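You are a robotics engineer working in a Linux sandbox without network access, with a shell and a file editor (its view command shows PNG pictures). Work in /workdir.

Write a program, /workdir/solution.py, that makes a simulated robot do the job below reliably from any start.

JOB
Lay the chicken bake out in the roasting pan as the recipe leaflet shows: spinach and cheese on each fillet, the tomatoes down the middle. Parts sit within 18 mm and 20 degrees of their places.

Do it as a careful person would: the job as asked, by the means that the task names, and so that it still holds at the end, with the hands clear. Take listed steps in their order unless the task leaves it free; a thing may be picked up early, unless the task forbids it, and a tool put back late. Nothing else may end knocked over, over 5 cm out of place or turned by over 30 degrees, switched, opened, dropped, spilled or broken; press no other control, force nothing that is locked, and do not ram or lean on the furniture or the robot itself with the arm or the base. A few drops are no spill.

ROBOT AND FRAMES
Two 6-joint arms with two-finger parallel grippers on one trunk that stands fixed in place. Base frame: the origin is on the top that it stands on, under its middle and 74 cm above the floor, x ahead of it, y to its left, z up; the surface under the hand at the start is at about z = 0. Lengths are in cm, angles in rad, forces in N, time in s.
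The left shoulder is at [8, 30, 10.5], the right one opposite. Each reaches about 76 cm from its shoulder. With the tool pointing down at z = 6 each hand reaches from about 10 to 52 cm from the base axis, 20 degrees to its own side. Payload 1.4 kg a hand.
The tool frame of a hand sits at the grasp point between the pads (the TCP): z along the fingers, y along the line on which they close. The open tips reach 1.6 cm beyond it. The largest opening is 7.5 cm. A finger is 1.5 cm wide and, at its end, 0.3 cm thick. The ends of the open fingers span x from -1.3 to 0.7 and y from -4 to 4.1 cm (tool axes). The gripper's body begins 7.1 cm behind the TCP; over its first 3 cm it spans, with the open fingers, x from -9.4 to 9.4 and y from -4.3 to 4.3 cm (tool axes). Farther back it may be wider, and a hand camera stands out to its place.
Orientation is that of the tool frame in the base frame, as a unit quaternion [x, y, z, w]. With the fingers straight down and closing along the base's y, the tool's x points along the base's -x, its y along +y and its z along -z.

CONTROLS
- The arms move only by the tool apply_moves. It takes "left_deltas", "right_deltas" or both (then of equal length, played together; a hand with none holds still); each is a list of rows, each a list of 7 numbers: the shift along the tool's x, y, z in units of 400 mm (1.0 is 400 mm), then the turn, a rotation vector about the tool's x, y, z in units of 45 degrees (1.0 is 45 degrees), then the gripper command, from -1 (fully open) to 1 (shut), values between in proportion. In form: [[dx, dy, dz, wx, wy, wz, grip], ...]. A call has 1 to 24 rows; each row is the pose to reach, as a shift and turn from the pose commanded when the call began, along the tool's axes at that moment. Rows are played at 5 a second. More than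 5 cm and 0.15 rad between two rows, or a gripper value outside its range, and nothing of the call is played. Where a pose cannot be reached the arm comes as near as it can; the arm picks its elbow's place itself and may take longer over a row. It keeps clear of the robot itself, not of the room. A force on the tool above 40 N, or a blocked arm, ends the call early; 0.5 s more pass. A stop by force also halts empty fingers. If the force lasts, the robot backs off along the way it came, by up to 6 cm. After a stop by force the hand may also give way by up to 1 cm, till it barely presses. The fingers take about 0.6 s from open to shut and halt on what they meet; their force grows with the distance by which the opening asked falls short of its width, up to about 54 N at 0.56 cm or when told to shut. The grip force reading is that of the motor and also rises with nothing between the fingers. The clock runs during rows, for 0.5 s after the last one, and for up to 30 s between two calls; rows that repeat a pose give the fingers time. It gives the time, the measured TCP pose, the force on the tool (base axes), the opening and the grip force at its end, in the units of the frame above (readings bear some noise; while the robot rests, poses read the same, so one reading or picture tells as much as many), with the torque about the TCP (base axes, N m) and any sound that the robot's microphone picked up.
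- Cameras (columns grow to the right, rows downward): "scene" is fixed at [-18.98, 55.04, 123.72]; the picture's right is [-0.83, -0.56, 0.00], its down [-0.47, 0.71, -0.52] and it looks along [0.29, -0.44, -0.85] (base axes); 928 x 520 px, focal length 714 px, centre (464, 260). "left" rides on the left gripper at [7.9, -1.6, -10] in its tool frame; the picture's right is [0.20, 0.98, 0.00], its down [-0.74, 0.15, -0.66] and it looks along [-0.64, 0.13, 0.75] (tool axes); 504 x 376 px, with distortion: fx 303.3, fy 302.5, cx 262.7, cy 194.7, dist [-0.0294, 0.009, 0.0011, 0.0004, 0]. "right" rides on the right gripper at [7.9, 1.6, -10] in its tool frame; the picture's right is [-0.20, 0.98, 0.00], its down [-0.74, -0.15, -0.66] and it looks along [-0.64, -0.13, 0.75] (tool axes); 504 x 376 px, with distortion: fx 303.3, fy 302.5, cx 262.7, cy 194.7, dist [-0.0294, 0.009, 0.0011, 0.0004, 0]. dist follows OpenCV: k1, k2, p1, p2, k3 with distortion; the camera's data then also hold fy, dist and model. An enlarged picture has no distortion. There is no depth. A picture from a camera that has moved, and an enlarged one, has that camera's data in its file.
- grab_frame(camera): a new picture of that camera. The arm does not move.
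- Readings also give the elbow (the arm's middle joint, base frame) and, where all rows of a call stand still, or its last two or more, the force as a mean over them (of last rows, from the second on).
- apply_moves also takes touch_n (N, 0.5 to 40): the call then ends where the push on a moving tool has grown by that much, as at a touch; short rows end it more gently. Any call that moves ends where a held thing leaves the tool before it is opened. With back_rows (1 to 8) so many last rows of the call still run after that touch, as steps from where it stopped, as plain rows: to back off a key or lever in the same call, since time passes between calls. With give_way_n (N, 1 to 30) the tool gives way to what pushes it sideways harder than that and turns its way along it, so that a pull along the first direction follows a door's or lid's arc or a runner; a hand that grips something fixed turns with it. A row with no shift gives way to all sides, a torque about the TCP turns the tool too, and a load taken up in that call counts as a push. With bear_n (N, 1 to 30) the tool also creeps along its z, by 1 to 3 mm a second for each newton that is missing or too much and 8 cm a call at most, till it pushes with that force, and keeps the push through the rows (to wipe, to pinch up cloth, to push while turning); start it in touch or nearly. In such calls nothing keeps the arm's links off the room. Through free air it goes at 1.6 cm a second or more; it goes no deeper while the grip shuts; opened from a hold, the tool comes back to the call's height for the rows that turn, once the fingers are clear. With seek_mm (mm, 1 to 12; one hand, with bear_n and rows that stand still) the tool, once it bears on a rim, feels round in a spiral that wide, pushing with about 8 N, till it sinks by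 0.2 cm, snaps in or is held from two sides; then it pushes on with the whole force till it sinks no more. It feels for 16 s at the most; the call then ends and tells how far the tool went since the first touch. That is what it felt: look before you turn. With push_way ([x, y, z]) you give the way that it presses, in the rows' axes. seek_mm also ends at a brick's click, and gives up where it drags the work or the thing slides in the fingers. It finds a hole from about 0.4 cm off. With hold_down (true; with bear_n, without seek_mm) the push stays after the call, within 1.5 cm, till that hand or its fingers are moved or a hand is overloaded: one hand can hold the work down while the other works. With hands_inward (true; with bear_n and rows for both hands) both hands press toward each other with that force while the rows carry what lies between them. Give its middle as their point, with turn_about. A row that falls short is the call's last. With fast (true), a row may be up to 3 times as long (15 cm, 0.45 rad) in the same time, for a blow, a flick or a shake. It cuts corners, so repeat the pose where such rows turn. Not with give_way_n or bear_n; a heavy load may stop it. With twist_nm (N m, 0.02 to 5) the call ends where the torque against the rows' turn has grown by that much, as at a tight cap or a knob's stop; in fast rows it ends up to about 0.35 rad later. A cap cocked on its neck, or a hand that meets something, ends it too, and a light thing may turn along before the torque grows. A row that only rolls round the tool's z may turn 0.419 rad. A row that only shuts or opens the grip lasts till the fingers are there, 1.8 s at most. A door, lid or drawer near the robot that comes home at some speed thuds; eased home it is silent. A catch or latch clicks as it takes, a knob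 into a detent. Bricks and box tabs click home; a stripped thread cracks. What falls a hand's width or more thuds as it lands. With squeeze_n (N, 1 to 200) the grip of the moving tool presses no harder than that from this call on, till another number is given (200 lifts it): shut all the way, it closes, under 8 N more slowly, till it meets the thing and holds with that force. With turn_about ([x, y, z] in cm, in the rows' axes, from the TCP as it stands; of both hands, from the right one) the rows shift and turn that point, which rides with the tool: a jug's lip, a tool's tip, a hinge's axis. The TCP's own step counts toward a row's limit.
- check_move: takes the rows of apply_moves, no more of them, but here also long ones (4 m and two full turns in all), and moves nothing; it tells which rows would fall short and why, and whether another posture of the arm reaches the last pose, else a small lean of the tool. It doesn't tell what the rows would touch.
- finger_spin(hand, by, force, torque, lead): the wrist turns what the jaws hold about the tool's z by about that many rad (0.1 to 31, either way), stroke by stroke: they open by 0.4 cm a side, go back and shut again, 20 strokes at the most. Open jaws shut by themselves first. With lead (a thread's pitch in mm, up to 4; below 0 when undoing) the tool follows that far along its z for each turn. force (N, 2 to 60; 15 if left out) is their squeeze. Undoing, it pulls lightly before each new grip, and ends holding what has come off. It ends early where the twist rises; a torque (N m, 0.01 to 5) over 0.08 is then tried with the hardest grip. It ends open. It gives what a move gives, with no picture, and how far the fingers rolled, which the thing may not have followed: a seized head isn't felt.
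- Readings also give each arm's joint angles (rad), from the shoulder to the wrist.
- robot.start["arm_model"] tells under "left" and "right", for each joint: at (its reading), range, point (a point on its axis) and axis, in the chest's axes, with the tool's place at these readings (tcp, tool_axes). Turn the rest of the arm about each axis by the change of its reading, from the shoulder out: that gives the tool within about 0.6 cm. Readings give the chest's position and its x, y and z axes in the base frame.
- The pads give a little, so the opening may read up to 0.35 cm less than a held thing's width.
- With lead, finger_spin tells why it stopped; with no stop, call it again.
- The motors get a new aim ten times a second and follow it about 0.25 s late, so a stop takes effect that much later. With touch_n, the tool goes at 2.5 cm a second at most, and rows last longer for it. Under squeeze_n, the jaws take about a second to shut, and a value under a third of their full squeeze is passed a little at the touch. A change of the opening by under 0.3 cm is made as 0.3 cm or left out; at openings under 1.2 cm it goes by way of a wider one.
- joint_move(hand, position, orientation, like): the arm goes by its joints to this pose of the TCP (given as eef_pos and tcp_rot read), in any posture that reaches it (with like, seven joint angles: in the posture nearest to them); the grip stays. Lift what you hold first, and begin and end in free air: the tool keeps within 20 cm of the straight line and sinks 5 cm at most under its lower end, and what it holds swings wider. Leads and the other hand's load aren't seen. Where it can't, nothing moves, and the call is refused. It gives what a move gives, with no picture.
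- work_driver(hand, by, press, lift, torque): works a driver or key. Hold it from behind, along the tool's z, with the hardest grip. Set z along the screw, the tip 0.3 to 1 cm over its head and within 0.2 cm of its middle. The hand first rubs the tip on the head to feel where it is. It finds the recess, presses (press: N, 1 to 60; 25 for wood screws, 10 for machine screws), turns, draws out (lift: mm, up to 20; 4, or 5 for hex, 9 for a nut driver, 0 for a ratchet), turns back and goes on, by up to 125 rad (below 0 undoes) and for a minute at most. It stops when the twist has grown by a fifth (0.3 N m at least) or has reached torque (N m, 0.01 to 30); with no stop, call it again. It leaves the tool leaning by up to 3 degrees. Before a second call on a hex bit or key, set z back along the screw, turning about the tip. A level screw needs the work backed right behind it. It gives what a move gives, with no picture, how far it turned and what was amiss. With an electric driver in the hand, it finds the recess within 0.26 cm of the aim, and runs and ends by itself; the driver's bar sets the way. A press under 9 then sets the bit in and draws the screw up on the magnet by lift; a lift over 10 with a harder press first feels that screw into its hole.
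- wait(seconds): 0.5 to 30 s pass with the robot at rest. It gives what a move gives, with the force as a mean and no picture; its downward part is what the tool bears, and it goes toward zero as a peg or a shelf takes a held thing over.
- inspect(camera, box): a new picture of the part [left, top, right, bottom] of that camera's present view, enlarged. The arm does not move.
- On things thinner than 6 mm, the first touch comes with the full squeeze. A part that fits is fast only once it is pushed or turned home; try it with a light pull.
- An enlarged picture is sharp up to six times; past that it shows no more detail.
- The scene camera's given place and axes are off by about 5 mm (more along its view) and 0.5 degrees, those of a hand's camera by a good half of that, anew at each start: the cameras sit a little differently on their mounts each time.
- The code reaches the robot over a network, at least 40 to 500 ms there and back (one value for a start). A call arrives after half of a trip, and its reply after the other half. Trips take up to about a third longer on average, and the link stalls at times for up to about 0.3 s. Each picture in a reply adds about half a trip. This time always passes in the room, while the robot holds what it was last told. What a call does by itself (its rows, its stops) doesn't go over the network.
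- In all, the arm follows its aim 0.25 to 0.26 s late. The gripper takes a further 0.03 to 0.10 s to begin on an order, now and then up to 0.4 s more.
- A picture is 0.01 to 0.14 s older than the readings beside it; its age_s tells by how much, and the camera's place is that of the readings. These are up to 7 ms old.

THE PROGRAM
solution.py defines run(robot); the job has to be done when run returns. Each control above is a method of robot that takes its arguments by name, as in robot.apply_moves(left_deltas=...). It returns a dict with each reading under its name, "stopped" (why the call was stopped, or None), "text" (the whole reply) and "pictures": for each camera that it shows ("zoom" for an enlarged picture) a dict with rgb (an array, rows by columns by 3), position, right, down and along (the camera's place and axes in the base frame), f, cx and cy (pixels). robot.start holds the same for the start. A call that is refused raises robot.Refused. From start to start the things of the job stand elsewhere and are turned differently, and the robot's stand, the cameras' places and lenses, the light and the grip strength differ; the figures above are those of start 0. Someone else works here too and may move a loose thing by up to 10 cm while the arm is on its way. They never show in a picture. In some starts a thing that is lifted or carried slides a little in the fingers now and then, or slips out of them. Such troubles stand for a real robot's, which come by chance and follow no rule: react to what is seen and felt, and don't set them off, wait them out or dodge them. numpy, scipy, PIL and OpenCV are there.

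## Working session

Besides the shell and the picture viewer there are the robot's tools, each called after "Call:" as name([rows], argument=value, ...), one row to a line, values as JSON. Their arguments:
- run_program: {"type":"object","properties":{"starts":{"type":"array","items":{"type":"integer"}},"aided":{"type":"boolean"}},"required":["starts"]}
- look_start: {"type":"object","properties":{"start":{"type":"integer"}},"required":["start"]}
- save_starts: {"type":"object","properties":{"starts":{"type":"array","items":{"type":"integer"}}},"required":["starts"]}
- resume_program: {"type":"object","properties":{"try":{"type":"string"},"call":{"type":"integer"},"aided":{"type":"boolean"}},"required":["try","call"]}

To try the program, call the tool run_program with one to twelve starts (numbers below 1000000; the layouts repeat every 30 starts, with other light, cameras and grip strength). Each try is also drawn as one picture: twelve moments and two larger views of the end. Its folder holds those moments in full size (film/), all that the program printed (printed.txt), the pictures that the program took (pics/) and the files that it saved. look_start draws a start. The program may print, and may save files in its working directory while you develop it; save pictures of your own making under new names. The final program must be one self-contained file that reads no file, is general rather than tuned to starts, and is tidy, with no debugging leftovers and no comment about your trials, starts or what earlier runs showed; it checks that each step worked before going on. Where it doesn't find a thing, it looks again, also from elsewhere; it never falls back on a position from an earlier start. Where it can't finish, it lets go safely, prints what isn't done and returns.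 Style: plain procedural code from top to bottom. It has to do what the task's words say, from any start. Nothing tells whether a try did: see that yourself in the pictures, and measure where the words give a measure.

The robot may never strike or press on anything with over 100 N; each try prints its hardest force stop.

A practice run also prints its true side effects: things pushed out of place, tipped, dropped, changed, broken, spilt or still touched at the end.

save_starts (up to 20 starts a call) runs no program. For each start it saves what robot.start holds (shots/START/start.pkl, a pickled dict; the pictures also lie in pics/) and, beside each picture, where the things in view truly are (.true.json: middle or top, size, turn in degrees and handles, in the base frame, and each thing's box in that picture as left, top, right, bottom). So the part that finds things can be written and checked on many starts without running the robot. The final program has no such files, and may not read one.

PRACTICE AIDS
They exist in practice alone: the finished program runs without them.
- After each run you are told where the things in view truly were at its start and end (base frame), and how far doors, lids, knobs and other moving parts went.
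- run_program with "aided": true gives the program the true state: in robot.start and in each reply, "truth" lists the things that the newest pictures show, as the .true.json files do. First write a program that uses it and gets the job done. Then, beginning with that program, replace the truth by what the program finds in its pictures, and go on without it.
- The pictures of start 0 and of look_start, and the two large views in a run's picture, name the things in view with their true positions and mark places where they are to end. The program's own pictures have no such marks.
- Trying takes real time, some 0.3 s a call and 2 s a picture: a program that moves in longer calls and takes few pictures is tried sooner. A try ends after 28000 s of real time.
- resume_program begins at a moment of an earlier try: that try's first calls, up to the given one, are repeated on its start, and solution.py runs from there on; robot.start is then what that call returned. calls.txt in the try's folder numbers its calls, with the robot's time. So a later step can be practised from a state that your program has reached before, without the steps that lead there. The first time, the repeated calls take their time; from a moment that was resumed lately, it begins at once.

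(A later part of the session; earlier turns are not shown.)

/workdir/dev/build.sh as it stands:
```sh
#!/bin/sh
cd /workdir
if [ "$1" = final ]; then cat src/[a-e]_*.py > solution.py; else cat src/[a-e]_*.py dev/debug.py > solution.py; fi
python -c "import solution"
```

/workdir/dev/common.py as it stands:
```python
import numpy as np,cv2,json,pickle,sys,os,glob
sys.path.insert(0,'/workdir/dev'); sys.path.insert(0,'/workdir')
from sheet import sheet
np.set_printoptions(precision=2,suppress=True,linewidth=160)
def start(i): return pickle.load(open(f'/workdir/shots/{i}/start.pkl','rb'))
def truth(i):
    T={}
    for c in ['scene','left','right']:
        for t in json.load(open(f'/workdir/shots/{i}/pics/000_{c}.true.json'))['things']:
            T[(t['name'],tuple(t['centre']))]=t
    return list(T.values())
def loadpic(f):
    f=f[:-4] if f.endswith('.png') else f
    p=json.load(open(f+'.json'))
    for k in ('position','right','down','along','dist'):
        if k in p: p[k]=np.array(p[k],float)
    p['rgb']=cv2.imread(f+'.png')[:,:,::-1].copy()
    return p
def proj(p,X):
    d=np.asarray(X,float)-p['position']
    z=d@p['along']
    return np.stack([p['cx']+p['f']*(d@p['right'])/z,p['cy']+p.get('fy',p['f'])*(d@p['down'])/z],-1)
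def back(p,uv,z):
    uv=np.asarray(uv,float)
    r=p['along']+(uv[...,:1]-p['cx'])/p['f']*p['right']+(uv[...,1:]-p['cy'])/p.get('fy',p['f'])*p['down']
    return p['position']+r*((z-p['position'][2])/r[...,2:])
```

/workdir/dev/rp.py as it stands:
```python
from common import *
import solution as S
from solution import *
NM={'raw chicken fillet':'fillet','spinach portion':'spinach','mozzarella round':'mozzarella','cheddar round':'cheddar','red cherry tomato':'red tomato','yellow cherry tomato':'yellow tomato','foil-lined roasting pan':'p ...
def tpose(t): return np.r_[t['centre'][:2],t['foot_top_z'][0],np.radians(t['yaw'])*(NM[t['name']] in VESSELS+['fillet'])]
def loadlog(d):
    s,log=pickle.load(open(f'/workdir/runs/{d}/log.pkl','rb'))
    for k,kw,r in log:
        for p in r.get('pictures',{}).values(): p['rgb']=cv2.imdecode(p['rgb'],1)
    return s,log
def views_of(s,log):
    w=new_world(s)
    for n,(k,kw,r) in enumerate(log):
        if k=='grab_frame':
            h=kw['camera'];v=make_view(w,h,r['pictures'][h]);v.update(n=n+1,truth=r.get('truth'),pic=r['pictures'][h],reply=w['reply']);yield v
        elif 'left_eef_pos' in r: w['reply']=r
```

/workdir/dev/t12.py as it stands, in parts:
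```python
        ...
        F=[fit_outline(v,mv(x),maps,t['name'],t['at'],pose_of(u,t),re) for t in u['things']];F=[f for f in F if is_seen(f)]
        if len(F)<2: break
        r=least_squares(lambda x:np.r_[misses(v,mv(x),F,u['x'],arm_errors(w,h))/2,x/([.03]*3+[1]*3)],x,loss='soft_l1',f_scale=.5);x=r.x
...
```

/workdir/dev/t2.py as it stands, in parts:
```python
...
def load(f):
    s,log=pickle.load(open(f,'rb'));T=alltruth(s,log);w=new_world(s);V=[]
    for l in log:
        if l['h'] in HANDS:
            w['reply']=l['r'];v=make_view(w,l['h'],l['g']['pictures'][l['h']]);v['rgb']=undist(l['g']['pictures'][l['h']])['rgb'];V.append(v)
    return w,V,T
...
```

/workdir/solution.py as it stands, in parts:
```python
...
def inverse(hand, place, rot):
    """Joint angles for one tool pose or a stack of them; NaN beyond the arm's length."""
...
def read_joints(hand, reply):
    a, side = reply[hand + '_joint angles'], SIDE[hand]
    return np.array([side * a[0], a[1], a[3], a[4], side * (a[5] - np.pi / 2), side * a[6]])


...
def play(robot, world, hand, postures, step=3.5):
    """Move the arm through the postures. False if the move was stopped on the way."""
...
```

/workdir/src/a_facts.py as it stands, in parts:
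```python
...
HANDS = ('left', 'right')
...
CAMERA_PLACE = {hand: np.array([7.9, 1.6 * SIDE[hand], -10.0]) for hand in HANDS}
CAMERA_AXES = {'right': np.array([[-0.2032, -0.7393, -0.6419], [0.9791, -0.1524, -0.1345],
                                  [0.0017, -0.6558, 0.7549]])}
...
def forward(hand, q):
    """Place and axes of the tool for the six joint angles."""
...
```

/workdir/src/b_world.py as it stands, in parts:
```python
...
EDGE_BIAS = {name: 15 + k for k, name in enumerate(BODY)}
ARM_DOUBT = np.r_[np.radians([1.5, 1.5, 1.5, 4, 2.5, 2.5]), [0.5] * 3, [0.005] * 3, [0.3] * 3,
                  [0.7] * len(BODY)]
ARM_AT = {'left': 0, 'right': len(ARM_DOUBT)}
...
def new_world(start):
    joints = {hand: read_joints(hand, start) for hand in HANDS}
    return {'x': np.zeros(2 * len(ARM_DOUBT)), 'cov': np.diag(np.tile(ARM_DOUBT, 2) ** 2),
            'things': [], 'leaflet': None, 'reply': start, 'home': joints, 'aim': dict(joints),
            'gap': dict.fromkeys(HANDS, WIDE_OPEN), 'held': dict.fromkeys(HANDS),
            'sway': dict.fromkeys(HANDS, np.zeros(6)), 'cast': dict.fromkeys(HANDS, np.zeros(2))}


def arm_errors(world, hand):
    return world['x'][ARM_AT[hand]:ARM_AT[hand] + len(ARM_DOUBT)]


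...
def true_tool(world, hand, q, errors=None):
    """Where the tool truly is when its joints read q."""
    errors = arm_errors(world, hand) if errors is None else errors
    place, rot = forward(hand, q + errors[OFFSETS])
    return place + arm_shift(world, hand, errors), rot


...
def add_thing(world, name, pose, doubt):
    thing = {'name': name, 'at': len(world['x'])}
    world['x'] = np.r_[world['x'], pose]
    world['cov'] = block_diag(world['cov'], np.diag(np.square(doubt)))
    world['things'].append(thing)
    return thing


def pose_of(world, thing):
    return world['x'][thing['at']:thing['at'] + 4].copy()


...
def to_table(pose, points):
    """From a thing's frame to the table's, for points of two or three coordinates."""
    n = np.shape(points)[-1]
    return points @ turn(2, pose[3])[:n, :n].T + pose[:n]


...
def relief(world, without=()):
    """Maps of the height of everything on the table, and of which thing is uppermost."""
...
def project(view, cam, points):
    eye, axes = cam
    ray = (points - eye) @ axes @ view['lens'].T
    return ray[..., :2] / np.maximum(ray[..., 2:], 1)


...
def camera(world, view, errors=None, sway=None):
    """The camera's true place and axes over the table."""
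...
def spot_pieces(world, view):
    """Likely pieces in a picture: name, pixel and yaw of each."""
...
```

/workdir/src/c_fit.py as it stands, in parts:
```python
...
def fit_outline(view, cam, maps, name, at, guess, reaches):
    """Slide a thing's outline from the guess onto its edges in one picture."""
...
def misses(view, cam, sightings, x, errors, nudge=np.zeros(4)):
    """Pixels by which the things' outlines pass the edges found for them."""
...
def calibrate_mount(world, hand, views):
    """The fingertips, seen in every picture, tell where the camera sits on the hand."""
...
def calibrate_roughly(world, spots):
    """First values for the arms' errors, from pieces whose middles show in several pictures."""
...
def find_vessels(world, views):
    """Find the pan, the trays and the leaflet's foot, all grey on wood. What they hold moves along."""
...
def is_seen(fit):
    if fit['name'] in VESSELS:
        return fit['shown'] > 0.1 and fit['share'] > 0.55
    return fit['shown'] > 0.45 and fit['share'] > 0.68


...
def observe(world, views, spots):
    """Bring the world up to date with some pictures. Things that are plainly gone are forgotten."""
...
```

```bash
cd /workdir && cat > dev/t17.py <<'E'
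from rp import *
from scipy.optimize import least_squares
s,log=loadlog(sys.argv[1]);w=new_world(s);V=list(views_of(s,log))
V0=V[:32]
for h in HANDS: calibrate_mount(w,h,[v for v in V0 if v['hand']==h])
SP=[x for v in V0 for x in spot_pieces(w,v)];calibrate_roughly(w,SP);find_vessels(w,V0);observe(w,V0,SP)
def jac(h,q):
    t,R=forward(h,q);J=np.zeros((6,6))
    for j in range(6):
        d=np.eye(6)[j]*1e-5;t2,R2=forward(h,q+d);J[:3,j]=(t2-t)/1e-5/100;J[3:,j]=Rotation.from_matrix(R2@R.T).as_rotvec()/1e-5
    return J
for i,v in enumerate(V[32:]):
    u=dict(w,things=[],x=w['x'][:48],cov=w['cov'][:48,:48]);h=v['hand'];v['sway']=np.zeros(6)
    for t in v['truth']: add_thing(u,NM[t['name']],tpose(t),[.05]*4)
    maps=relief(u);x=np.zeros(6);cam0=camera(w,v)
    for re in ((30,14,6),(6,4)):
        F=[fit_outline(v,camera(w,v,None,x),maps,t['name'],t['at'],pose_of(u,t),re) for t in u['things']];F=[f for f in F if is_seen(f)]
        if len(F)<1: break
        r=least_squares(lambda x:np.r_[misses(v,camera(w,v,None,x),F,u['x'],arm_errors(w,h))/2,x/.01],x,loss='soft_l1',f_scale=.5);x=r.x
    else:
        P=np.array([f['pose'][:3] for f in F]);sh=(project(v,camera(w,v,None,x),P)-project(v,cam0,P)).mean(0)
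        r=v['reply'];tau=jac(h,v['q']).T@np.r_[r[h+'_wrist_force'],r[h+'_ft_torque']]
        print(v['n'],h[0],i%20,np.degrees(v['q']).round(1),'px',sh.round(1),'sway',np.degrees(x).round(1),'tcp',(true_tool(w,h,v['q']+x)[0]-true_tool(w,h,v['q'])[0]).round(1),len(F),'tau',tau.round(1))
E
python dev/t17.py 009_start16
```

```text
74 r 0 [ 5.8 49.4 37.6 83.8 -0.1  2.8] px [12.1 12.5] sway [-0.5  0.2  0.5  0.4  0.   0.2] tcp [-0.3 -0.4 -0.4] 2 tau [-0.1 -0.1  0.4  0.7  0.1  0. ]
77 r 1 [ 5.8 49.8 36.9 83.9 -0.1  2.8] px [11.7 14.5] sway [-0.4  0.5  0.6  0.3  0.1  0. ] tcp [-0.2 -0.4 -0.7] 1 tau [ 0.  -0.2  0.7  1.1  0.  -0. ]
80 r 2 [ 5.7 48.9 39.3 82.5 -0.1  2.8] px [ 6.4 12. ] sway [-0.2  0.2  0.4  0.3 -0.   0.2] tcp [-0.3 -0.2 -0.4] 2 tau [ 0.   1.1  0.5 -0.2  0.  -0. ]
83 r 3 [ 5.7 48.6 38.4 83.5 -0.1  2.8] px [ 9.1 11.2] sway [-0.4  0.6  0.4  0.2  0.1  0. ] tcp [-0.1 -0.4 -0.6] 1 tau [ 0.5 -1.  -0.5  0.  -0.2  0. ]
86 r 4 [ 5.9 49.7 37.4 84.1  0.   2.8] px [10.9 13.4] sway [-0.5  0.3  0.5  0.4 -0.   0.2] tcp [-0.3 -0.4 -0.5] 2 tau [-0.3 -0.8 -1.9 -2.   0.1 -0. ]
89 r 5 [ 5.9 48.4 39.9 82.   0.   2.8] px [10.7  8.5] sway [-0.5  0.4  0.3  0.1  0.1 -0. ] tcp [-0.1 -0.5 -0.5] 1 tau [ 0.1  0.8  1.5  1.4 -0.   0. ]
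92 r 6 [ 5.9 50.  36.2 84.9 -0.1  2.8] px [12.  12.5] sway [-0.5  0.2  0.5  0.4  0.   0.2] tcp [-0.3 -0.5 -0.4] 2 tau [-0.3 -0.6 -0.6 -0.3  0.1 -0. ]
95 r 7 [ 5.9 49.7 37.1 83.1 -0.1  2.8] px [14.5 12.8] sway [-0.6  0.4  0.5  0.2  0.1  0. ] tcp [-0.2 -0.6 -0.6] 1 tau [-0.1 -1.2 -0.7 -0.2  0.1  0. ]
98 r 8 [ 6.  49.6 37.3 83.3  0.4  2.8] px [15.8 12.2] sway [-0.7  0.4  0.5  0.3  0.1  0. ] tcp [-0.2 -0.6 -0.6] 1 tau [-0.2 -0.5 -0.2  0.1  0.1 -0. ]
100 r 9 [ 6.  49.6 37.3 83.3  0.4  2.8] px [15.7 12.5] sway [-0.7  0.4  0.5  0.3  0.1  0. ] tcp [-0.2 -0.6 -0.6] 1 tau [ 0.4 -0.2  0.1  0.3 -0.1  0.1]
103 r 10 [ 5.9 49.9 36.7 83.6 -0.7  2.8] px [12.7 14.9] sway [-0.4  0.4  0.6  0.3  0.1  0. ] tcp [-0.3 -0.4 -0.6] 1 tau [ 0.1  0.3  0.5  0.6 -0.1 -0. ]
105 r 11 [ 5.9 49.9 36.7 83.6 -0.7  2.8] px [12.7 14.9] sway [-0.4  0.4  0.6  0.3  0.1  0. ] tcp [-0.3 -0.4 -0.6] 1 tau [-0.   0.5  0.7  0.7 -0.1  0. ]
108 r 12 [ 5.7 49.8 37.  83.2  0.3  3.4] px [11.3 14.4] sway [-0.4  0.5  0.6  0.2  0.1  0. ] tcp [-0.2 -0.4 -0.7] 1 tau [ 0.2  0.6  1.   0.9 -0.   0. ]
110 r 13 [ 5.7 49.8 37.  83.3  0.3  3.3] px [10.2 13.9] sway [-0.3  0.5  0.5  0.2  0.1  0. ] tcp [-0.2 -0.3 -0.7] 1 tau [-0.   0.8  1.1  1.   0.   0. ]
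113 r 14 [ 5.8 50.1 37.2 84.4  0.6  2.3] px [ 7.1 13.7] sway [-0.2  0.3  0.5  0.4 -0.   0.2] tcp [-0.3 -0.2 -0.5] 2 tau [ 0.2  0.1 -0.5 -0.8 -0.  -0. ]
115 r 15 [ 5.8 50.1 37.2 84.3  0.6  2.4] px [ 7.7 14.1] sway [-0.2  0.2  0.5  0.5 -0.   0.2] tcp [-0.4 -0.2 -0.4] 2 tau [ 0.3 -0.2 -0.8 -1.  -0.  -0. ]
118 r 16 [ 5.8 49.3 37.6 82.9  0.5  2.6] px [13.8 13.3] sway [-0.6  0.5  0.5  0.2  0.1  0. ] tcp [-0.2 -0.5 -0.6] 1 tau [-0.5 -0.7 -0.5 -0.2  0.2 -0.1]
120 r 17 [ 5.8 49.3 37.6 82.9  0.5  2.6] px [13.8 13.9] sway [-0.6  0.5  0.6  0.2  0.1  0. ] tcp [-0.2 -0.5 -0.7] 1 tau [ 0.1 -0.4 -0.3 -0.1  0.   0. ]
123 r 18 [ 5.6 49.9 36.9 83.4  0.4  3.1] px [15.7 13.9] sway [-0.6  0.4  0.6  0.3  0.1  0. ] tcp [-0.2 -0.6 -0.6] 1 tau [-0.4  1.5  2.1  1.9  0.2 -0. ]
125 r 19 [ 5.6 49.9 36.9 83.4  0.4  3.1] px [15.5 13.7] sway [-0.7  0.5  0.6  0.3  0.1  0. ] tcp [-0.2 -0.6 -0.7] 1 tau [-0.4  0.8  1.7  1.8  0.2 -0. ]
129 r 0 [ 5.7 34.3 63.  81.1  0.3 45.5] px [-0.7 -3.1] sway [-0.2 -0.1 -0.2  0.  -0.   0.1] tcp [ 0.1 -0.2  0.2] 6 tau [ 0.   0.7  1.5  1.1  0.1 -0.1]
132 r 1 [ 5.6 34.6 62.1 81.6  0.1 45.6] px [-0.8 -2.1] sway [-0.1 -0.1 -0.2  0.1 -0.   0.1] tcp [ 0.1 -0.1  0.1] 6 tau [ 0.2  0.2  1.   1.  -0.  -0.1]
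135 r 2 [ 5.8 35.  62.2 81.5  0.1 45.5] px [-1.2 -3.1] sway [-0.3 -0.  -0.2 -0.  -0.   0.1] tcp [ 0.1 -0.2  0.1] 6 tau [-0.4  0.5 -0.1 -0.5  0.2 -0. ]
138 r 3 [ 5.8 34.4 62.  82.   0.1 45.6] px [-0.4 -2.5] sway [-0.2 -0.1 -0.2  0.1  0.   0.1] tcp [ 0.1 -0.1  0.1] 6 tau [ 0.3 -0.5  0.4  0.8 -0.1 -0.1]
141 r 4 [ 5.6 34.9 61.9 82.1  0.1 45.5] px [-0.9 -0.9] sway [-0.  -0.1 -0.2  0.1 -0.   0.2] tcp [0.  0.  0.1] 6 tau [ 0.3  0.8  1.8  1.5  0.  -0.1]
144 r 5 [ 5.7 34.8 62.  82.   0.1 45.5] px [-1.2 -1.8] sway [-0.1 -0.1 -0.2  0.  -0.   0.1] tcp [ 0.1 -0.1  0.1] 6 tau [-0.3 -0.8 -1.2 -0.8  0.   0.1]
147 r 6 [ 5.7 34.7 62.3 82.5  0.1 45.5] px [-1.2 -1.8] sway [-0.1 -0.  -0.2  0.  -0.   0.2] tcp [ 0.1 -0.1  0.1] 6 tau [ 0.3  0.7  0.9  0.5 -0.  -0. ]
150 r 7 [ 5.7 34.6 62.6 81.3  0.1 45.6] px [-1.2 -2. ] sway [-0.1 -0.  -0.2  0.  -0.   0. ] tcp [ 0.1 -0.1  0.1] 6 tau [ 0.1  0.7  0.9  0.5  0.1 -0.1]
153 r 8 [ 5.8 34.6 62.5 81.5  0.4 45.6] px [-1.4 -3.3] sway [-0.2 -0.  -0.2 -0.  -0.   0. ] tcp [ 0.1 -0.1  0.1] 6 tau [ 0.  -0.1 -0.5 -0.5 -0.   0. ]
155 r 9 [ 5.8 34.6 62.5 81.5  0.4 45.6] px [-1.4 -3.3] sway [-0.2 -0.  -0.3  0.  -0.   0. ] tcp [ 0.1 -0.1  0.1] 6 tau [-0.3 -0.1 -0.3 -0.3  0.2  0. ]
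158 r 10 [ 5.8 34.4 62.7 81.4 -0.5 45.6] px [-1.8 -1.3] sway [-0.   0.  -0.2  0.   0.   0.1] tcp [0.1 0.  0.1] 7 tau [-0.1 -0.4 -1.5 -1.4 -0.1  0.2]
160 r 11 [ 5.8 34.4 62.7 81.4 -0.5 45.6] px [-1.6 -1.2] sway [ 0.  -0.  -0.2  0.   0.   0.1] tcp [0.1 0.  0.1] 7 tau [-0.2 -0.5 -1.8 -1.7 -0.1  0.2]
163 r 12 [ 5.8 34.3 62.4 82.4  0.6 46.2] px [-1.2 -2.1] sway [-0.1 -0.1 -0.2  0.1  0.   0.1] tcp [ 0.1 -0.   0.2] 6 tau [ 0.2  0.7  1.8  1.5  0.1 -0.1]
165 r 13 [ 5.8 34.3 62.4 82.4  0.6 46.1] px [-1.5 -2.1] sway [-0.1 -0.1 -0.3  0.  -0.   0.2] tcp [ 0.1 -0.   0.2] 6 tau [ 0.5  1.1  1.7  1.1 -0.  -0.1]
168 r 14 [ 5.6 34.3 62.3 82.3  0.3 45.1] px [-1.3 -2.5] sway [-0.1 -0.1 -0.2  0.1  0.   0. ] tcp [ 0.1 -0.   0.2] 6 tau [ 0.2 -0.5 -0.1  0.2 -0.1 -0. ]
170 r 15 [ 5.6 34.3 62.3 82.3  0.3 45.1] px [-1.2 -2.3] sway [-0.  -0.1 -0.2  0.1  0.   0.1] tcp [ 0.1 -0.   0.2] 6 tau [-0.  -0.9 -0.3  0.3  0.1 -0.1]
173 r 16 [ 5.8 34.9 62.1 81.8  0.3 45.4] px [-1.6 -3.1] sway [-0.2  0.  -0.3 -0.   0.   0.1] tcp [ 0.1 -0.1  0.1] 6 tau [-0.3 -0.1 -0.8 -0.8  0.1  0.1]
175 r 17 [ 5.8 34.9 62.1 81.8  0.3 45.4] px [-1.7 -3.2] sway [-0.2 -0.  -0.2 -0.1 -0.   0.1] tcp [ 0.1 -0.2  0.1] 6 tau [ 0.   0.3 -0.4 -0.7  0.   0. ]
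178 r 18 [ 5.7 34.1 62.5 82.2 -0.6 46.1] px [-2.9 -1. ] sway [ 0.1 -0.1 -0.3  0.   0.   0.2] tcp [0.1 0.1 0.2] 7 tau [ 0.3 -1.  -0.8 -0.1 -0.2  0.1]
180 r 19 [ 5.7 34.1 62.5 82.2 -0.6 46.1] px [-2.7 -0.8] sway [ 0.1 -0.1 -0.3  0.   0.   0.2] tcp [0.1 0.1 0.2] 7 tau [ 0.1 -0.2 -0.   0.1 -0.1  0. ]
194 l 3 [ 8.8 48.8 39.2 82.2 -0.   2.8] px [0.7 6.7] sway [-0.1  0.1  0.1  0.   0.   0.1] tcp [-0.  -0.1 -0.1] 1 tau [-0.1  0.2  0.8  0.9  0.  -0. ]
206 l 7 [ 8.4 50.7 35.7 84.  -0.   2.8] px [-5.   8.6] sway [ 0.2  0.2  0.1  0.  -0.1 -0. ] tcp [-0.1  0.1 -0.2] 1 tau [-0.1  1.2  1.7  1.4  0.  -0. ]
229 l 16 [ 8.5 50.6 35.5 84.4 -0.4  3.5] px [-1.6  6.1] sway [-0.   0.2  0.1  0.  -0.   0.1] tcp [-0.  -0.  -0.2] 1 tau [-0.4  0.8  1.8  2.   0.1 -0. ]
240 l 0 [ 8.8 34.6 63.2 81.6  0.1 45.5] px [-0.2  1.8] sway [ 0.2  0.2  0.1 -0.   0.2  0.3] tcp [-0.   0.1 -0.2] 2 tau [-0.1  0.2 -0.5 -0.7  0.   0. ]
243 l 1 [ 8.4 34.6 62.6 81.6  0.1 45.5] px [-2.2  2.2] sway [ 0.4  0.1  0.  -0.   0.2  0.1] tcp [-0.   0.2 -0.1] 2 tau [ 0.2  0.6  0.9  0.6 -0.  -0.1]
246 l 2 [ 8.6 34.9 62.7 81.7  0.1 45.7] px [-1.3  1.4] sway [ 0.3  0.3  0.1 -0.1  0.2  0.2] tcp [ 0.   0.1 -0.2] 2 tau [-0.3  0.2 -0.4 -0.6  0.1 -0. ]
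249 l 3 [ 8.6 34.  63.5 81.4  0.1 45.6] px [-1.5  1. ] sway [ 0.3  0.2  0.  -0.1  0.2  0.3] tcp [ 0.   0.1 -0.1] 2 tau [ 0.3  0.8  1.8  1.4 -0.  -0.2]
252 l 4 [ 8.7 34.2 63.2 81.4  0.1 45.8] px [-0.5  0.7] sway [ 0.2  0.2  0.  -0.1  0.3  0.2] tcp [ 0.   0.1 -0.1] 2 tau [-0.2  1.   1.7  1.1  0.2 -0.2]
255 l 5 [ 8.5 34.5 63.1 81.4 -0.  45.7] px [-1.6  1.4] sway [ 0.4  0.1  0.  -0.1  0.3  0.2] tcp [-0.   0.2 -0.1] 2 tau [ 0.2 -0.6 -1.  -0.6 -0.2  0.1]
258 l 6 [ 8.4 34.5 62.7 81.9  0.1 45.7] px [-1.6  3.4] sway [ 0.5  0.1  0.1 -0.   0.2  0.2] tcp [-0.1  0.3 -0.1] 2 tau [ 0.3  1.   1.8  1.3  0.  -0.2]
261 l 7 [ 8.5 34.6 63.3 80.8  0.1 45.7] px [-2.1  2.2] sway [ 0.4  0.2  0.  -0.1  0.2  0.1] tcp [-0.   0.2 -0.2] 2 tau [ 0.3  0.1 -0.4 -0.5 -0.2  0.1]
264 l 8 [ 8.4 34.6 63.3 81.1  0.4 45.7] px [-1.7  2.2] sway [ 0.4  0.2  0.1 -0.1  0.2  0.1] tcp [-0.   0.2 -0.1] 2 tau [ 0.4  0.8  0.9  0.5 -0.  -0. ]
266 l 9 [ 8.4 34.6 63.3 81.1  0.4 45.7] px [-2.1  1.7] sway [ 0.4  0.2  0.  -0.1  0.3  0.1] tcp [ 0.   0.2 -0.2] 2 tau [0.  0.2 0.6 0.4 0.  0. ]
269 l 10 [ 8.3 34.5 63.4 81.1 -0.6 45.7] px [-3.   2.5] sway [ 0.5  0.2  0.  -0.2  0.2  0.2] tcp [-0.   0.3 -0.2] 2 tau [-0.3  0.3 -0.8 -1.1  0.   0.1]
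271 l 11 [ 8.3 34.5 63.4 81.1 -0.6 45.7] px [-2.9  2.4] sway [ 0.5  0.2  0.  -0.1  0.2  0.2] tcp [-0.   0.3 -0.2] 2 tau [-0.2 -0.2 -1.  -1.  -0.   0.1]
274 l 12 [ 8.6 34.8 62.9 81.3  0.4 46.3] px [-0.8  0.7] sway [ 0.2  0.3  0.1 -0.2  0.2  0.1] tcp [ 0.   0.1 -0.2] 2 tau [-0.3  0.1 -0.8 -1.   0.1  0.2]
276 l 13 [ 8.6 34.8 62.9 81.3  0.4 46.3] px [-0.6  0.8] sway [ 0.2  0.1  0.  -0.1  0.2  0.1] tcp [ 0.   0.1 -0.1] 2 tau [-0.3  0.2 -0.6 -0.8  0.1  0.2]
279 l 14 [ 8.4 34.4 63.3 81.4  0.4 46.1] px [-0.5  1.2] sway [ 0.2  0.3  0.1 -0.1  0.2  0.1] tcp [ 0.   0.1 -0.2] 2 tau [ 0.2  1.4  1.1  0.2  0.  -0. ]
281 l 15 [ 8.4 34.4 63.3 81.4  0.4 46. ] px [-0.8  1.3] sway [ 0.2  0.2  0.1 -0.1  0.2  0.1] tcp [ 0.   0.1 -0.2] 2 tau [ 0.   0.6  0.7  0.3  0.  -0. ]
284 l 16 [ 8.5 34.8 63.2 81.5 -0.4 46. ] px [-0.2  1.9] sway [ 0.2  0.2  0.1 -0.1  0.2  0.3] tcp [-0.   0.1 -0.2] 2 tau [-0.6 -0.2 -1.2 -1.2  0.1  0.2]
286 l 17 [ 8.5 34.7 63.2 81.5 -0.4 46. ] px [0.1 2.4] sway [ 0.2  0.2  0.1 -0.   0.2  0.3] tcp [-0.   0.1 -0.2] 2 tau [-0.3  0.1 -1.  -1.1 -0.   0.2]
289 l 18 [ 8.7 34.6 63.  81.7  0.6 46.2] px [0.4 2.1] sway [0.2 0.1 0.1 0.  0.3 0.3] tcp [-0.1  0.1 -0.1] 2 tau [-0.1 -0.1 -1.3 -1.3 -0.   0.3]
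291 l 19 [ 8.7 34.6 63.1 81.7  0.6 46.2] px [-0.2  1.4] sway [ 0.2  0.2  0.1 -0.1  0.3  0.2] tcp [-0.   0.1 -0.2] 2 tau [ 0.  -0.5 -1.4 -1.2 -0.1  0.2]
```

```bash
cd /workdir && sed -i 's/if len(F)<2: break/if len(F)<1: break/' dev/t12.py && python dev/t12.py 009_start16 >/dev/null; python dev/t12.py 008_start16 > /dev/null; cat > dev/t18.py <<'E'
from rp import *
from scipy.optimize import least_squares
out=[]
for k,r in enumerate(sys.argv[1:]):
    x0,home,o=pickle.load(open(f'dev/cam_{r}.pkl','rb'));out+=[(a[0]+1000*k,)+a[1:] for a in o]
for h in ['right']:
    O=[o for o in out if o[1]==h and sum(len(f[2]) for f in o[5])>15]
    D=[(o[2],np.vstack([to_table(f[1],f[2]) for f in o[5]]),np.vstack([f[3] for f in o[5]]),np.vstack([f[4] for f in o[5]]),np.concatenate([[EDGE_BIAS[f[0]]]*len(f[2]) for f in o[5]]),{'lens':o[6],'hand':h,'q':o[2]}) for o in O]
    w={'home':home};n=24
    def one(d,x,sw=np.zeros(6)):
        q,X,E,N,B,v=d;return ((project(v,camera(w,v,x[:n],sw),X)-E)*N).sum(1)+x[B]
    r=least_squares(lambda x:np.r_[np.concatenate([one(d,x) for d in D])/3,x/ARM_DOUBT],x0[ARM_AT[h]:ARM_AT[h]+n],loss='soft_l1',f_scale=.4,x_scale=ARM_DOUBT,max_nfev=12);x=r.x
    print(np.degrees(x[:6]),x[6:15])
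    for o,d in zip(O,D):
        m=one(d,x);sh=np.linalg.lstsq(d[3],-m,rcond=None)[0]
        if 70<o[0]%1000 and not 178<o[0]<250 and not 420<o[0]<1000 and not 1090<o[0]<1125 and not 1140<o[0]: print(o[0],np.degrees(o[2]).round(0),'pitch %.0f'%np.degrees(o[2][1:4].sum()),'%.1f'%abs(m).mean(),sh.round(1),len(o[5]))
E
python dev/t18.py 008_start16 009_start16
```

```text
[-0.3   2.17 -1.26 -6.64 -1.04  1.48] [ 0.35 -0.33 -0.27  0.   -0.   -0.   -0.02  0.14 -0.43]
161 [ -6.  -5. 120.  52.   2.   4.] pitch 167 2.8 [-1.3  3.9] 3
251 [-6. 35. 70. 86. -1.  4.] pitch 190 2.6 [-3.8 -0.7] 4
259 [  54.   47.   50.   85.    5. -103.] pitch 182 1.5 [-1.2 -0.6] 4
266 [  54.   47.   51.   84.    5. -104.] pitch 182 1.5 [-0.3  0.9] 6
269 [-6. 43. 53. 84.  1.  4.] pitch 180 0.9 [-1.  -0.2] 2
278 [40. 46. 50. 85.  2. 26.] pitch 180 1.4 [0.7 1.2] 4
285 [40. 46. 49. 85.  2. 26.] pitch 180 2.8 [ 4.3 -0.5] 4
287 [ -7.  -1. 116.  72.   1.  -8.] pitch 187 4.3 [2.7 4.7] 2
294 [32. 42. 57. 86. -0. 19.] pitch 184 1.9 [-0.5  0.3] 8
301 [32. 41. 58. 85. -0. 19.] pitch 185 2.6 [ 3.3 -1.4] 6
326 [19. 21. 89. 76. -1. -7.] pitch 187 1.9 [-1.6 -2.1] 5
333 [42. 36. 62. 85. -0.  4.] pitch 183 2.0 [3.2 0.7] 4
340 [42. 35. 63. 85. -0.  4.] pitch 183 2.3 [ 3.3 -0.4] 7
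342 [ 15.  24.  84.  70.  -3. -22.] pitch 178 2.3 [ 0.3 -3.2] 4
349 [34. 50. 37. 87. -1. -3.] pitch 174 8.7 [ -3.8 -12. ] 6
357 [34. 49. 41. 86.  0. -3.] pitch 176 1.8 [1.4 0.9] 4
359 [ 13.  41.  58.  79.  -3. -23.] pitch 177 2.5 [ 0.  -3.6] 2
366 [54. 48. 40. 84.  1.  4.] pitch 172 1.6 [0.8 1.8] 4
374 [54. 48. 40. 84.  1.  5.] pitch 172 9.3 [ 7.5 13.4] 7
399 [  5.  12. 105.  40.   2.   2.] pitch 156 3.2 [-4.8 -0.6] 2
407 [45. 44. 48. 64. -1. -4.] pitch 156 2.3 [-0.1 -2.7] 2
1074 [ 6. 49. 38. 84. -0.  3.] pitch 171 5.1 [6.3 6.7] 2
1077 [ 6. 50. 37. 84. -0.  3.] pitch 171 5.1 [5.4 8.5] 1
1080 [ 6. 49. 39. 83. -0.  3.] pitch 171 4.2 [0.5 6.7] 2
1083 [ 6. 49. 38. 83. -0.  3.] pitch 170 3.3 [3.1 5.8] 1
1086 [ 6. 50. 37. 84.  0.  3.] pitch 171 5.1 [4.8 7.9] 2
1089 [ 6. 48. 40. 82.  0.  3.] pitch 170 3.2 [4.6 3.2] 1
1125 [ 6. 50. 37. 83.  0.  3.] pitch 170 6.5 [9.2 7.4] 1
1129 [ 6. 34. 63. 81.  0. 45.] pitch 178 1.1 [ 0.7 -1.3] 6
1132 [ 6. 35. 62. 82.  0. 46.] pitch 178 0.8 [ 0.5 -0.3] 6
1135 [ 6. 35. 62. 81.  0. 45.] pitch 179 1.0 [ 0.3 -1.2] 6
1138 [ 6. 34. 62. 82.  0. 46.] pitch 178 1.0 [ 0.8 -0.8] 6
```

```bash
cd /workdir && cat > dev/aim.py <<'E'
from rp import *
s,log=loadlog(sys.argv[1]);N=int(sys.argv[2]);aim={h:read_joints(h,s) for h in HANDS}
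for k,kw,r in log[:N]:
    for h in HANDS:
        if h+'_deltas' in kw:
            t,R=forward(h,aim[h]);row=kw[h+'_deltas'][-1];aim[h]=inverse(h,t+R@np.array(row[:3])*40,R@Rotation.from_rotvec(np.array(row[3:6])*np.pi/4).as_matrix())
print('AIM =',{h:a.tolist() for h,a in aim.items()})
E
cat > dev/exp6.py <<'E'
def _run(robot):
    world = new_world(robot.start); world['aim'] = {h: np.array(a) for h, a in AIM.items()}
    hand = 'right'; base = world['aim'][hand].copy()
    if robot.start['right_finger_gap'] < 5: world['held'][hand] = {'name': 'spinach'}
    world['reply'] = robot.wait(seconds=0.5); robot.grab_frame(camera=hand)
    world['reply'] = robot.wait(seconds=2); robot.grab_frame(camera=hand)
    for d in ([0,0,0,-.03,0,0],[0,0,0,.03,0,0],[0,0,-.05,0,0,0],[0,0,.05,0,0,0],[0,-.04,0,0,0,0],[0,0,0,-.15,0,0],[0,0,0,-.4,0,0],[0,-.3,.5,0,0,0],[0,-.2,0,0,0,0],[-.5,-.3,.3,0,0,0],[0,-.2,.4,0,0,0]):
        play(robot, world, hand, [base + d]); robot.grab_frame(camera=hand); play(robot, world, hand, [base])
        robot.grab_frame(camera=hand)
E
dev/build.sh; python dev/aim.py 008_start16 348 > /tmp/a; cat /tmp/a dev/exp6.py >> solution.py; sed -n 345,350p runs/008_start16/calls.txt | cut -c1-150
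```

```text
345 645.8 s apply_moves
346 649.4 s apply_moves
347 651.5 s apply_moves
348 653.8 s apply_moves
349 654.0 s grab_frame
350 656.0 s apply_moves
```

Call:
resume_program(try="008_start16", call=348, aided=true)

```text
start 16: the program ran to its end; ended at 703 s after 48 calls; force stops 0; side effects: bk spinach1 is still touched; picture: runs/010_start16/film.png
truly, at the start (base frame, cm): foil-lined roasting pan middle [37.3, 3.0, 2.0], turned -90.0 degrees; raw chicken fillet middle [40.0, 39.4, 1.5], turned 8.0 degrees; spinach portion middle [47.3, -20.3, 1.2], turned -90.0 degrees; mozzarella round middle [47.3, -27.7, 1.2], turned -90.0 degrees; red cherry tomato middle [33.8, -33.8, 1.7], turned -6.0 degrees; raw chicken fillet middle [41.9, 30.6, 1.5], turned -164.0 degrees; spinach portion middle [40.6, -20.3, 1.2], turned -40.0 degrees; cheddar round middle [33.9, -27.7, 1.2], turned -90.0 degrees; yellow cherry tomato middle [47.3, -34.7, 1.7], turned -90.0 degrees; spinach portion middle [33.9, -20.3, 1.2], turned 10.0 degrees; cheddar round middle [17.1, -25.9, 0.8], turned 132.0 degrees; yellow cherry tomato middle [38.6, -33.4, 1.7], turned -164.0 degrees; raw chicken fillet middle [26.4, 27.1, 1.5], turned -2.0 degrees; spinach portion middle [27.2, -20.3, 1.2], turned 60.0 degrees; mozzarella round middle [40.6, -27.7, 1.2], turned -90.0 degrees; red cherry tomato middle [25.1, -33.4, 1.7], turned -125.0 degrees
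truly, at the end (base frame, cm): foil-lined roasting pan middle [37.3, 3.0, 2.0], turned -90.0 degrees; raw chicken fillet middle [43.1, -3.2, 1.5], turned -87.0 degrees; mozzarella round middle [47.3, -27.7, 1.2], turned -90.0 degrees; red cherry tomato middle [37.5, 12.0, 1.7], turned 43.0 degrees; raw chicken fillet middle [31.8, 9.6, 1.5], turned -90.0 degrees; spinach portion middle [42.0, -3.4, 9.4], turned -40.0 degrees; yellow cherry tomato middle [37.6, -0.3, 1.7], turned -66.0 degrees; raw chicken fillet middle [43.0, 9.6, 1.5], turned -89.0 degrees; spinach portion middle [32.6, -3.5, 3.4], turned 22.0 degrees; cheddar round middle [17.1, -25.9, 0.8], turned 132.0 degrees; yellow cherry tomato middle [37.4, 6.3, 1.7], turned 3.0 degrees; raw chicken fillet middle [32.2, -3.5, 1.5], turned -87.0 degrees; spinach portion middle [43.3, 9.9, 3.4], turned -84.0 degrees; red cherry tomato middle [37.5, -7.0, 1.7], turned -112.0 degrees; recipe leaflet middle [62.8, 4.4, 13.3], turned -90.0 degrees; steel tray middle [37.3, -27.5, 0.6], turned -90.0 degrees
calls 48 cpu 0
```

```bash
cd /workdir && cat > dev/t19.py <<'E'
from rp import *
from scipy.optimize import least_squares
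s,log=loadlog('008_start16');w=new_world(s);V0=list(views_of(s,log))[:32]
for h in HANDS: calibrate_mount(w,h,[v for v in V0 if v['hand']==h])
SP=[x for v in V0 for x in spot_pieces(w,v)];calibrate_roughly(w,SP);find_vessels(w,V0);observe(w,V0,SP)
s,log=loadlog(sys.argv[1])
for i,v in enumerate(views_of(s,log)):
    u=dict(w,things=[],x=w['x'][:48],cov=w['cov'][:48,:48]);h=v['hand'];v['sway']=np.zeros(6);tcp,R=true_tool(w,h,v['q']);held=None
    for t in v['truth']:
        if np.linalg.norm(np.array(t['centre'])-tcp)<3: held=np.array(t['centre'])-tcp
        elif t['name'] in NM: add_thing(u,NM[t['name']],tpose(t),[.05]*4)
    maps=relief(u);x=np.zeros(6);cam0=camera(w,v)
    for re in ((30,14,6),(6,4)):
        F=[fit_outline(v,camera(w,v,None,x),maps,t['name'],t['at'],pose_of(u,t),re) for t in u['things']];F=[f for f in F if is_seen(f)]
        if len(F)<1: break
        r=least_squares(lambda x:np.r_[misses(v,camera(w,v,None,x),F,u['x'],arm_errors(w,h))/2,x/.01],x,loss='soft_l1',f_scale=.5);x=r.x
    else:
        P=np.array([f['pose'][:3] for f in F]);sh=(project(v,camera(w,v,None,x),P)-project(v,cam0,P)).mean(0)
        print(v['n'],'*' if i%2 or i<2 else ' ',np.degrees(v['q']).round(1),'px',sh.round(1),'sway',np.degrees(x).round(1),'tcp',(true_tool(w,h,v['q']+x)[0]-tcp).round(1),len(F),'held',held)
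E
python dev/t19.py 010_start16
```

```text
2 * [34.5 49.3 38.8 86.6 -0.7 -3.5] px [6.6 6.8] sway [-0.3  0.5  0.3 -0.  -0.   0. ] tcp [ 0.1 -0.3 -0.5] 6 held [ 0.2  -0.13 -1.64]
4 * [34.5 49.3 38.8 86.6 -0.7 -3.5] px [6.8 6.9] sway [-0.4  0.5  0.4 -0.  -0.1  0.1] tcp [ 0.1 -0.3 -0.6] 6 held [ 0.2  -0.23 -1.64]
6   [34.4 49.6 37.9 85.8 -0.6 -3.4] px [6. 7.] sway [-0.3  0.4  0.4 -0.   0.1 -0. ] tcp [ 0.  -0.3 -0.5] 6 held [ 0.23 -0.11 -1.59]
8 * [34.3 49.4 38.6 86.1 -0.6 -3.5] px [6.7 6. ] sway [-0.4  0.5  0.3 -0.1 -0.   0. ] tcp [ 0.1 -0.3 -0.5] 6 held [ 0.3  -0.15 -1.63]
10   [34.3 49.1 39.5 87.3 -0.5 -3.5] px [6.2 5.3] sway [-0.3  0.5  0.2 -0.1  0.   0. ] tcp [ 0.1 -0.2 -0.5] 6 held [ 0.22 -0.17 -1.57]
12 * [34.3 48.9 40.  86.7 -0.5 -3.5] px [7.4 6.6] sway [-0.3  0.6  0.3 -0.1  0.1  0.1] tcp [ 0.1 -0.3 -0.6] 6 held [ 0.23 -0.24 -1.63]
14   [34.3 49.5 35.8 87.2 -0.6 -3.4] px [7.6 7.9] sway [-0.5  0.4  0.7 -0.1 -0.1 -0.1] tcp [ 0.1 -0.4 -0.6] 6 held [ 0.3  -0.27 -1.66]
16 * [34.3 48.6 39.3 86.2 -0.5 -3.4] px [6.9 5.1] sway [-0.4  0.5  0.3 -0.1 -0.  -0. ] tcp [ 0.1 -0.3 -0.5] 6 held [ 0.28 -0.19 -1.56]
18   [34.2 48.3 42.9 85.6 -0.5 -3.5] px [6.1 2.9] sway [-0.3  0.5  0.1 -0.2  0.1  0.1] tcp [ 0.2 -0.2 -0.4] 6 held [ 0.37 -0.09 -1.52]
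20 * [34.2 49.3 39.2 86.7 -0.5 -3.4] px [6.4 7.1] sway [-0.3  0.5  0.4 -0.  -0.  -0. ] tcp [ 0.1 -0.3 -0.5] 6 held [ 0.18 -0.21 -1.66]
22   [34.2 47.  39.  86.3 -0.6 -3.4] px [7.  6.5] sway [-0.4  0.5  0.4 -0.1 -0.1 -0.1] tcp [ 0.1 -0.3 -0.6] 6 held [ 0.32 -0.16 -1.65]
24 * [34.2 47.9 40.8 85.9 -0.5 -3.4] px [6.4 5.3] sway [-0.3  0.5  0.2 -0.1  0.   0. ] tcp [ 0.1 -0.2 -0.5] 6 held [ 0.3  -0.12 -1.55]
26   [34.3 48.4 40.  78.  -0.8 -3.3] px [8.  6.6] sway [-0.5  0.2  0.3  0.4 -0.   0.3] tcp [ 0.  -0.5 -0.3] 3 held [ 0.46 -0.14 -1.55]
28 * [34.3 48.1 40.7 85.2 -0.6 -3.4] px [8.9 4.7] sway [-0.5  0.5  0.2 -0.1  0.1 -0. ] tcp [ 0.2 -0.3 -0.5] 6 held [ 0.41 -0.22 -1.63]
32 * [34.3 48.1 40.8 85.5 -0.2 -3.5] px [10.6  4.1] sway [-0.6  0.6  0.2 -0.1  0.1  0.1] tcp [ 0.2 -0.4 -0.5] 6 held [ 0.46 -0.32 -1.58]
34   [34.3 31.1 69.7 85.6  0.1 -3.5] px [ 6.9 -4.3] sway [-0.1  0.1 -0.  -0.8  0.8  0.3] tcp [ 0.4 -0.  -0.1] 7 held [ 0.64 -0.03 -1.39]
36 * [34.5 48.4 39.2 86.9 -0.2 -3. ] px [ 6.5 -5.6] sway [-0.4  0.1 -0.  -0.5  0.   0. ] tcp [ 0.4 -0.2 -0. ] 6 held [ 0.46 -0.11 -1.34]
38   [34.4 37.  39.8 86.1 -0.6 -3.2] px [6.9 0.4] sway [ 0.1  0.6 -0.1 -0.3  0.8  0.5] tcp [ 0.3 -0.  -0.4] 3 held [ 0.7   0.07 -1.49]
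40 * [34.4 48.2 39.4 87.3 -0.2 -3. ] px [7.4 4.5] sway [-0.4  0.5  0.2 -0.1  0.  -0. ] tcp [ 0.2 -0.3 -0.5] 6 held [ 0.3  -0.19 -1.61]
42   [ 5.6 31.2 57.9 85.2  0.  -2.9] px [ 2.  -2.8] sway [-0.2  0.1 -0.1 -0.2  0.   0.1] tcp [ 0.1 -0.1 -0. ] 2 held [ 0.43 -0.13 -1.27]
44 * [34.3 49.  38.3 87.4 -0.6 -3.4] px [6.5 6.4] sway [-0.4  0.4  0.4 -0.  -0.1 -0.1] tcp [ 0.1 -0.3 -0.5] 6 held [ 0.26 -0.21 -1.58]
46   [34.1 37.5 63.6 85.4 -0.3 -3.5] px [5.5 7.4] sway [ 0.1  0.4  0.7 -0.4  0.7  0.1] tcp [-0.  -0.2 -0.6] 5 held [ 0.18 -0.05 -1.71]
48 * [34.3 51.  35.5 88.9 -0.6 -3.2] px [  3.  -25.3] sway [-0.4 -0.6 -0.5 -1.7 -0.1  0. ] tcp [0.9 0.3 0.7] 5 held [ 0.94  0.39 -0.58]
```

```bash
cd /workdir && cat > dev/t20.py <<'E'
from rp import *
s,log=loadlog(sys.argv[1]);last=s
for n,(k,kw,r) in enumerate(log):
    if k!='grab_frame': last=r
    else:
        h=kw['camera'];p=r['pictures'][h];q=read_joints(h,last);t,R=forward(h,q)
        A=np.c_[p['right'],p['down'],p['along']]
        print(n+1,h,np.degrees(q).round(1),'pic-FK',np.degrees(Rotation.from_matrix(A@(R@CAMERA_AXES[h]).T).as_rotvec()),p['position']-t-R@CAMERA_PLACE[h],'age',p['age_s'],last['time_s'],last[h+'_wrist_force'],last.get(h+'_mean force'))
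E
python dev/t20.py 010_start16; tail -5 runs/010_start16/calls.txt
```

```text
2 right [34.5 49.3 38.8 86.6 -0.7 -3.5] pic-FK [ 0.09  0.15 -0.01] [-0.1   0.16  0.03] age 0.08 655.0 [1.7, 0.7, 0.5] [1.68, 1.15, 0.99]
4 right [34.5 49.3 38.8 86.6 -0.7 -3.5] pic-FK [ 0.08  0.16 -0.02] [-0.1   0.16  0.02] age 0.088 658.1 [0.8, 0.3, 0.0] [1.13, 0.68, 0.28]
6 right [34.4 49.6 37.9 85.8 -0.6 -3.4] pic-FK [ 0.08 -0.01  0.11] [-0.12  0.19  0.04] age 0.093 659.8 [2.7, 2.0, 2.5] [-1.2, -0.65, 0.27]
8 right [34.3 49.4 38.6 86.1 -0.6 -3.5] pic-FK [ 0.04  0.01 -0.02] [-0.12  0.16  0.04] age 0.088 661.5 [2.4, 1.3, 2.1] [2.37, 2.13, 1.44]
10 right [34.3 49.1 39.5 87.3 -0.5 -3.5] pic-FK [0.09 0.03 0.01] [-0.12  0.15  0.07] age 0.072 663.2 [4.4, 3.4, 1.5] [4.42, 3.33, 1.66]
12 right [34.3 48.9 40.  86.7 -0.5 -3.5] pic-FK [ 0.1   0.11 -0.09] [-0.08  0.13 -0.02] age 0.093 664.8 [1.2, 1.1, -1.5] [2.29, 2.09, -0.48]
14 right [34.3 49.5 35.8 87.2 -0.6 -3.4] pic-FK [0.11 0.01 0.02] [-0.09  0.14  0.08] age 0.088 666.5 [6.2, 3.2, 2.0] [3.63, 2.57, 0.46]
16 right [34.3 48.6 39.3 86.2 -0.5 -3.4] pic-FK [0.11 0.09 0.03] [-0.07  0.1   0.05] age 0.072 668.2 [1.2, 0.8, 0.8] [0.72, 0.72, 1.32]
18 right [34.2 48.3 42.9 85.6 -0.5 -3.5] pic-FK [ 0.1  -0.   -0.02] [-0.09  0.17  0.05] age 0.077 669.9 [-0.2, 0.5, 0.9] [0.01, 0.5, 1.36]
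20 right [34.2 49.3 39.2 86.7 -0.5 -3.4] pic-FK [0.12 0.05 0.09] [-0.08  0.15  0.04] age 0.075 671.5 [-2.8, -0.7, -2.0] [-0.72, -0.19, -2.5]
22 right [34.2 47.  39.  86.3 -0.6 -3.4] pic-FK [0.05 0.07 0.09] [-0.11  0.14  0.04] age 0.083 673.2 [0.1, 0.1, -2.8] [1.72, 0.77, -1.53]
24 right [34.2 47.9 40.8 85.9 -0.5 -3.4] pic-FK [0.08 0.11 0.05] [-0.09  0.13  0.  ] age 0.087 674.9 [1.1, -0.3, 1.4] [0.09, 0.16, 1.45]
26 right [34.3 48.4 40.  78.  -0.8 -3.3] pic-FK [ 0.07  0.04 -0.1 ] [-0.11  0.12  0.07] age 0.082 676.8 [2.0, 0.6, 2.3] [-0.1, -0.01, 0.58]
28 right [34.3 48.1 40.7 85.2 -0.6 -3.4] pic-FK [ 0.02  0.02 -0.02] [-0.06  0.1   0.04] age 0.078 678.7 [3.5, 2.3, 1.8] [3.38, 2.14, 1.26]
30 right [34.2 48.8 39.  64.7 -0.7 -2.9] pic-FK [ 0.07  0.11 -0.04] [-0.1   0.13  0.07] age 0.084 681.0 [-7.7, -5.3, -2.4] [-4.0, -2.22, -1.49]
32 right [34.3 48.1 40.8 85.5 -0.2 -3.5] pic-FK [ 0.05  0.07 -0.01] [-0.11  0.15  0.07] age 0.09 683.3 [2.3, 0.8, -0.2] [2.58, 1.45, 0.67]
34 right [34.3 31.1 69.7 85.6  0.1 -3.5] pic-FK [ 0.21 -0.14  0.01] [-0.04  0.18  0.07] age 0.099 685.5 [1.2, 1.3, -2.0] [2.29, 0.9, -0.97]
36 right [34.5 48.4 39.2 86.9 -0.2 -3. ] pic-FK [0.05 0.05 0.08] [-0.1   0.14  0.04] age 0.099 687.8 [-0.9, -0.9, 1.0] [-2.63, -2.04, -0.28]
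38 right [34.4 37.  39.8 86.1 -0.6 -3.2] pic-FK [ 0.1  -0.08 -0.06] [-0.09  0.13  0.06] age 0.082 690.1 [6.1, 4.8, 2.7] [3.57, 2.12, 1.55]
40 right [34.4 48.2 39.4 87.3 -0.2 -3. ] pic-FK [ 0.09 -0.01  0.04] [-0.04  0.14  0.01] age 0.091 692.2 [0.5, 0.2, 1.9] [0.02, 0.25, 0.95]
42 right [ 5.6 31.2 57.9 85.2  0.  -2.9] pic-FK [ 0.11  0.02 -0.06] [-0.09  0.12  0.05] age 0.092 695.1 [6.9, 0.8, 2.2] [6.38, 0.47, 2.02]
44 right [34.3 49.  38.3 87.4 -0.6 -3.4] pic-FK [0.08 0.1  0.05] [-0.12  0.14  0.04] age 0.08 697.9 [-1.8, -1.7, 1.9] [-2.27, -0.8, 0.3]
46 right [34.1 37.5 63.6 85.4 -0.3 -3.5] pic-FK [0.17 0.02 0.04] [-0.1   0.2   0.01] age 0.075 700.0 [0.1, 0.7, -1.9] [2.0, 1.83, -1.03]
48 right [34.3 51.  35.5 88.9 -0.6 -3.2] pic-FK [ 0.16 -0.07 -0.  ] [-0.07  0.18 -0.02] age 0.071 702.1 [6.5, 5.0, 1.6] [1.37, 1.0, 0.41]
392 698.2 s grab_frame
393 700.0 s apply_moves
394 700.2 s grab_frame
395 702.1 s apply_moves
396 702.3 s grab_frame
```

```bash
cd /workdir; ls runs/008_start16 runs/008_start16/film; ls runs/008_start16/pics | head -8; du -sh runs; df -h /workdir | tail -1; cat runs/008_start16/pics/$(ls runs/008_start16/pics | grep json | tail -1) | head -c 900
```

```text
runs/008_start16:
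calls.txt
film
film.png
log.pkl
pics
printed.txt
solution.py

runs/008_start16/film:
00_0s.png
01_33s.png
02_74s.png
03_120s.png
04_172s.png
05_219s.png
06_314s.png
07_392s.png
08_537s.png
09_663s.png
10_862s.png
11_916s.png
000_left.json
000_left.png
000_right.json
000_right.png
000_scene.json
000_scene.png
003_left.json
003_left.png
858M	runs
/dev/vda        252G  2.4G   79G   3% /
{"position": [-0.71, -7.72, 34.08], "right": [0.2817, 0.9019, 0.3274], "down": [0.7802, -0.414, 0.4691], "along": [0.5585, 0.1233, -0.8202], "f": 303.3, "cx": 262.7, "cy": 194.7, "fy": 302.5, "dist": [-0.0294, 0.009, 0.0011, 0.0004, 0], "model": "radial", "age_s": 0.069}
```

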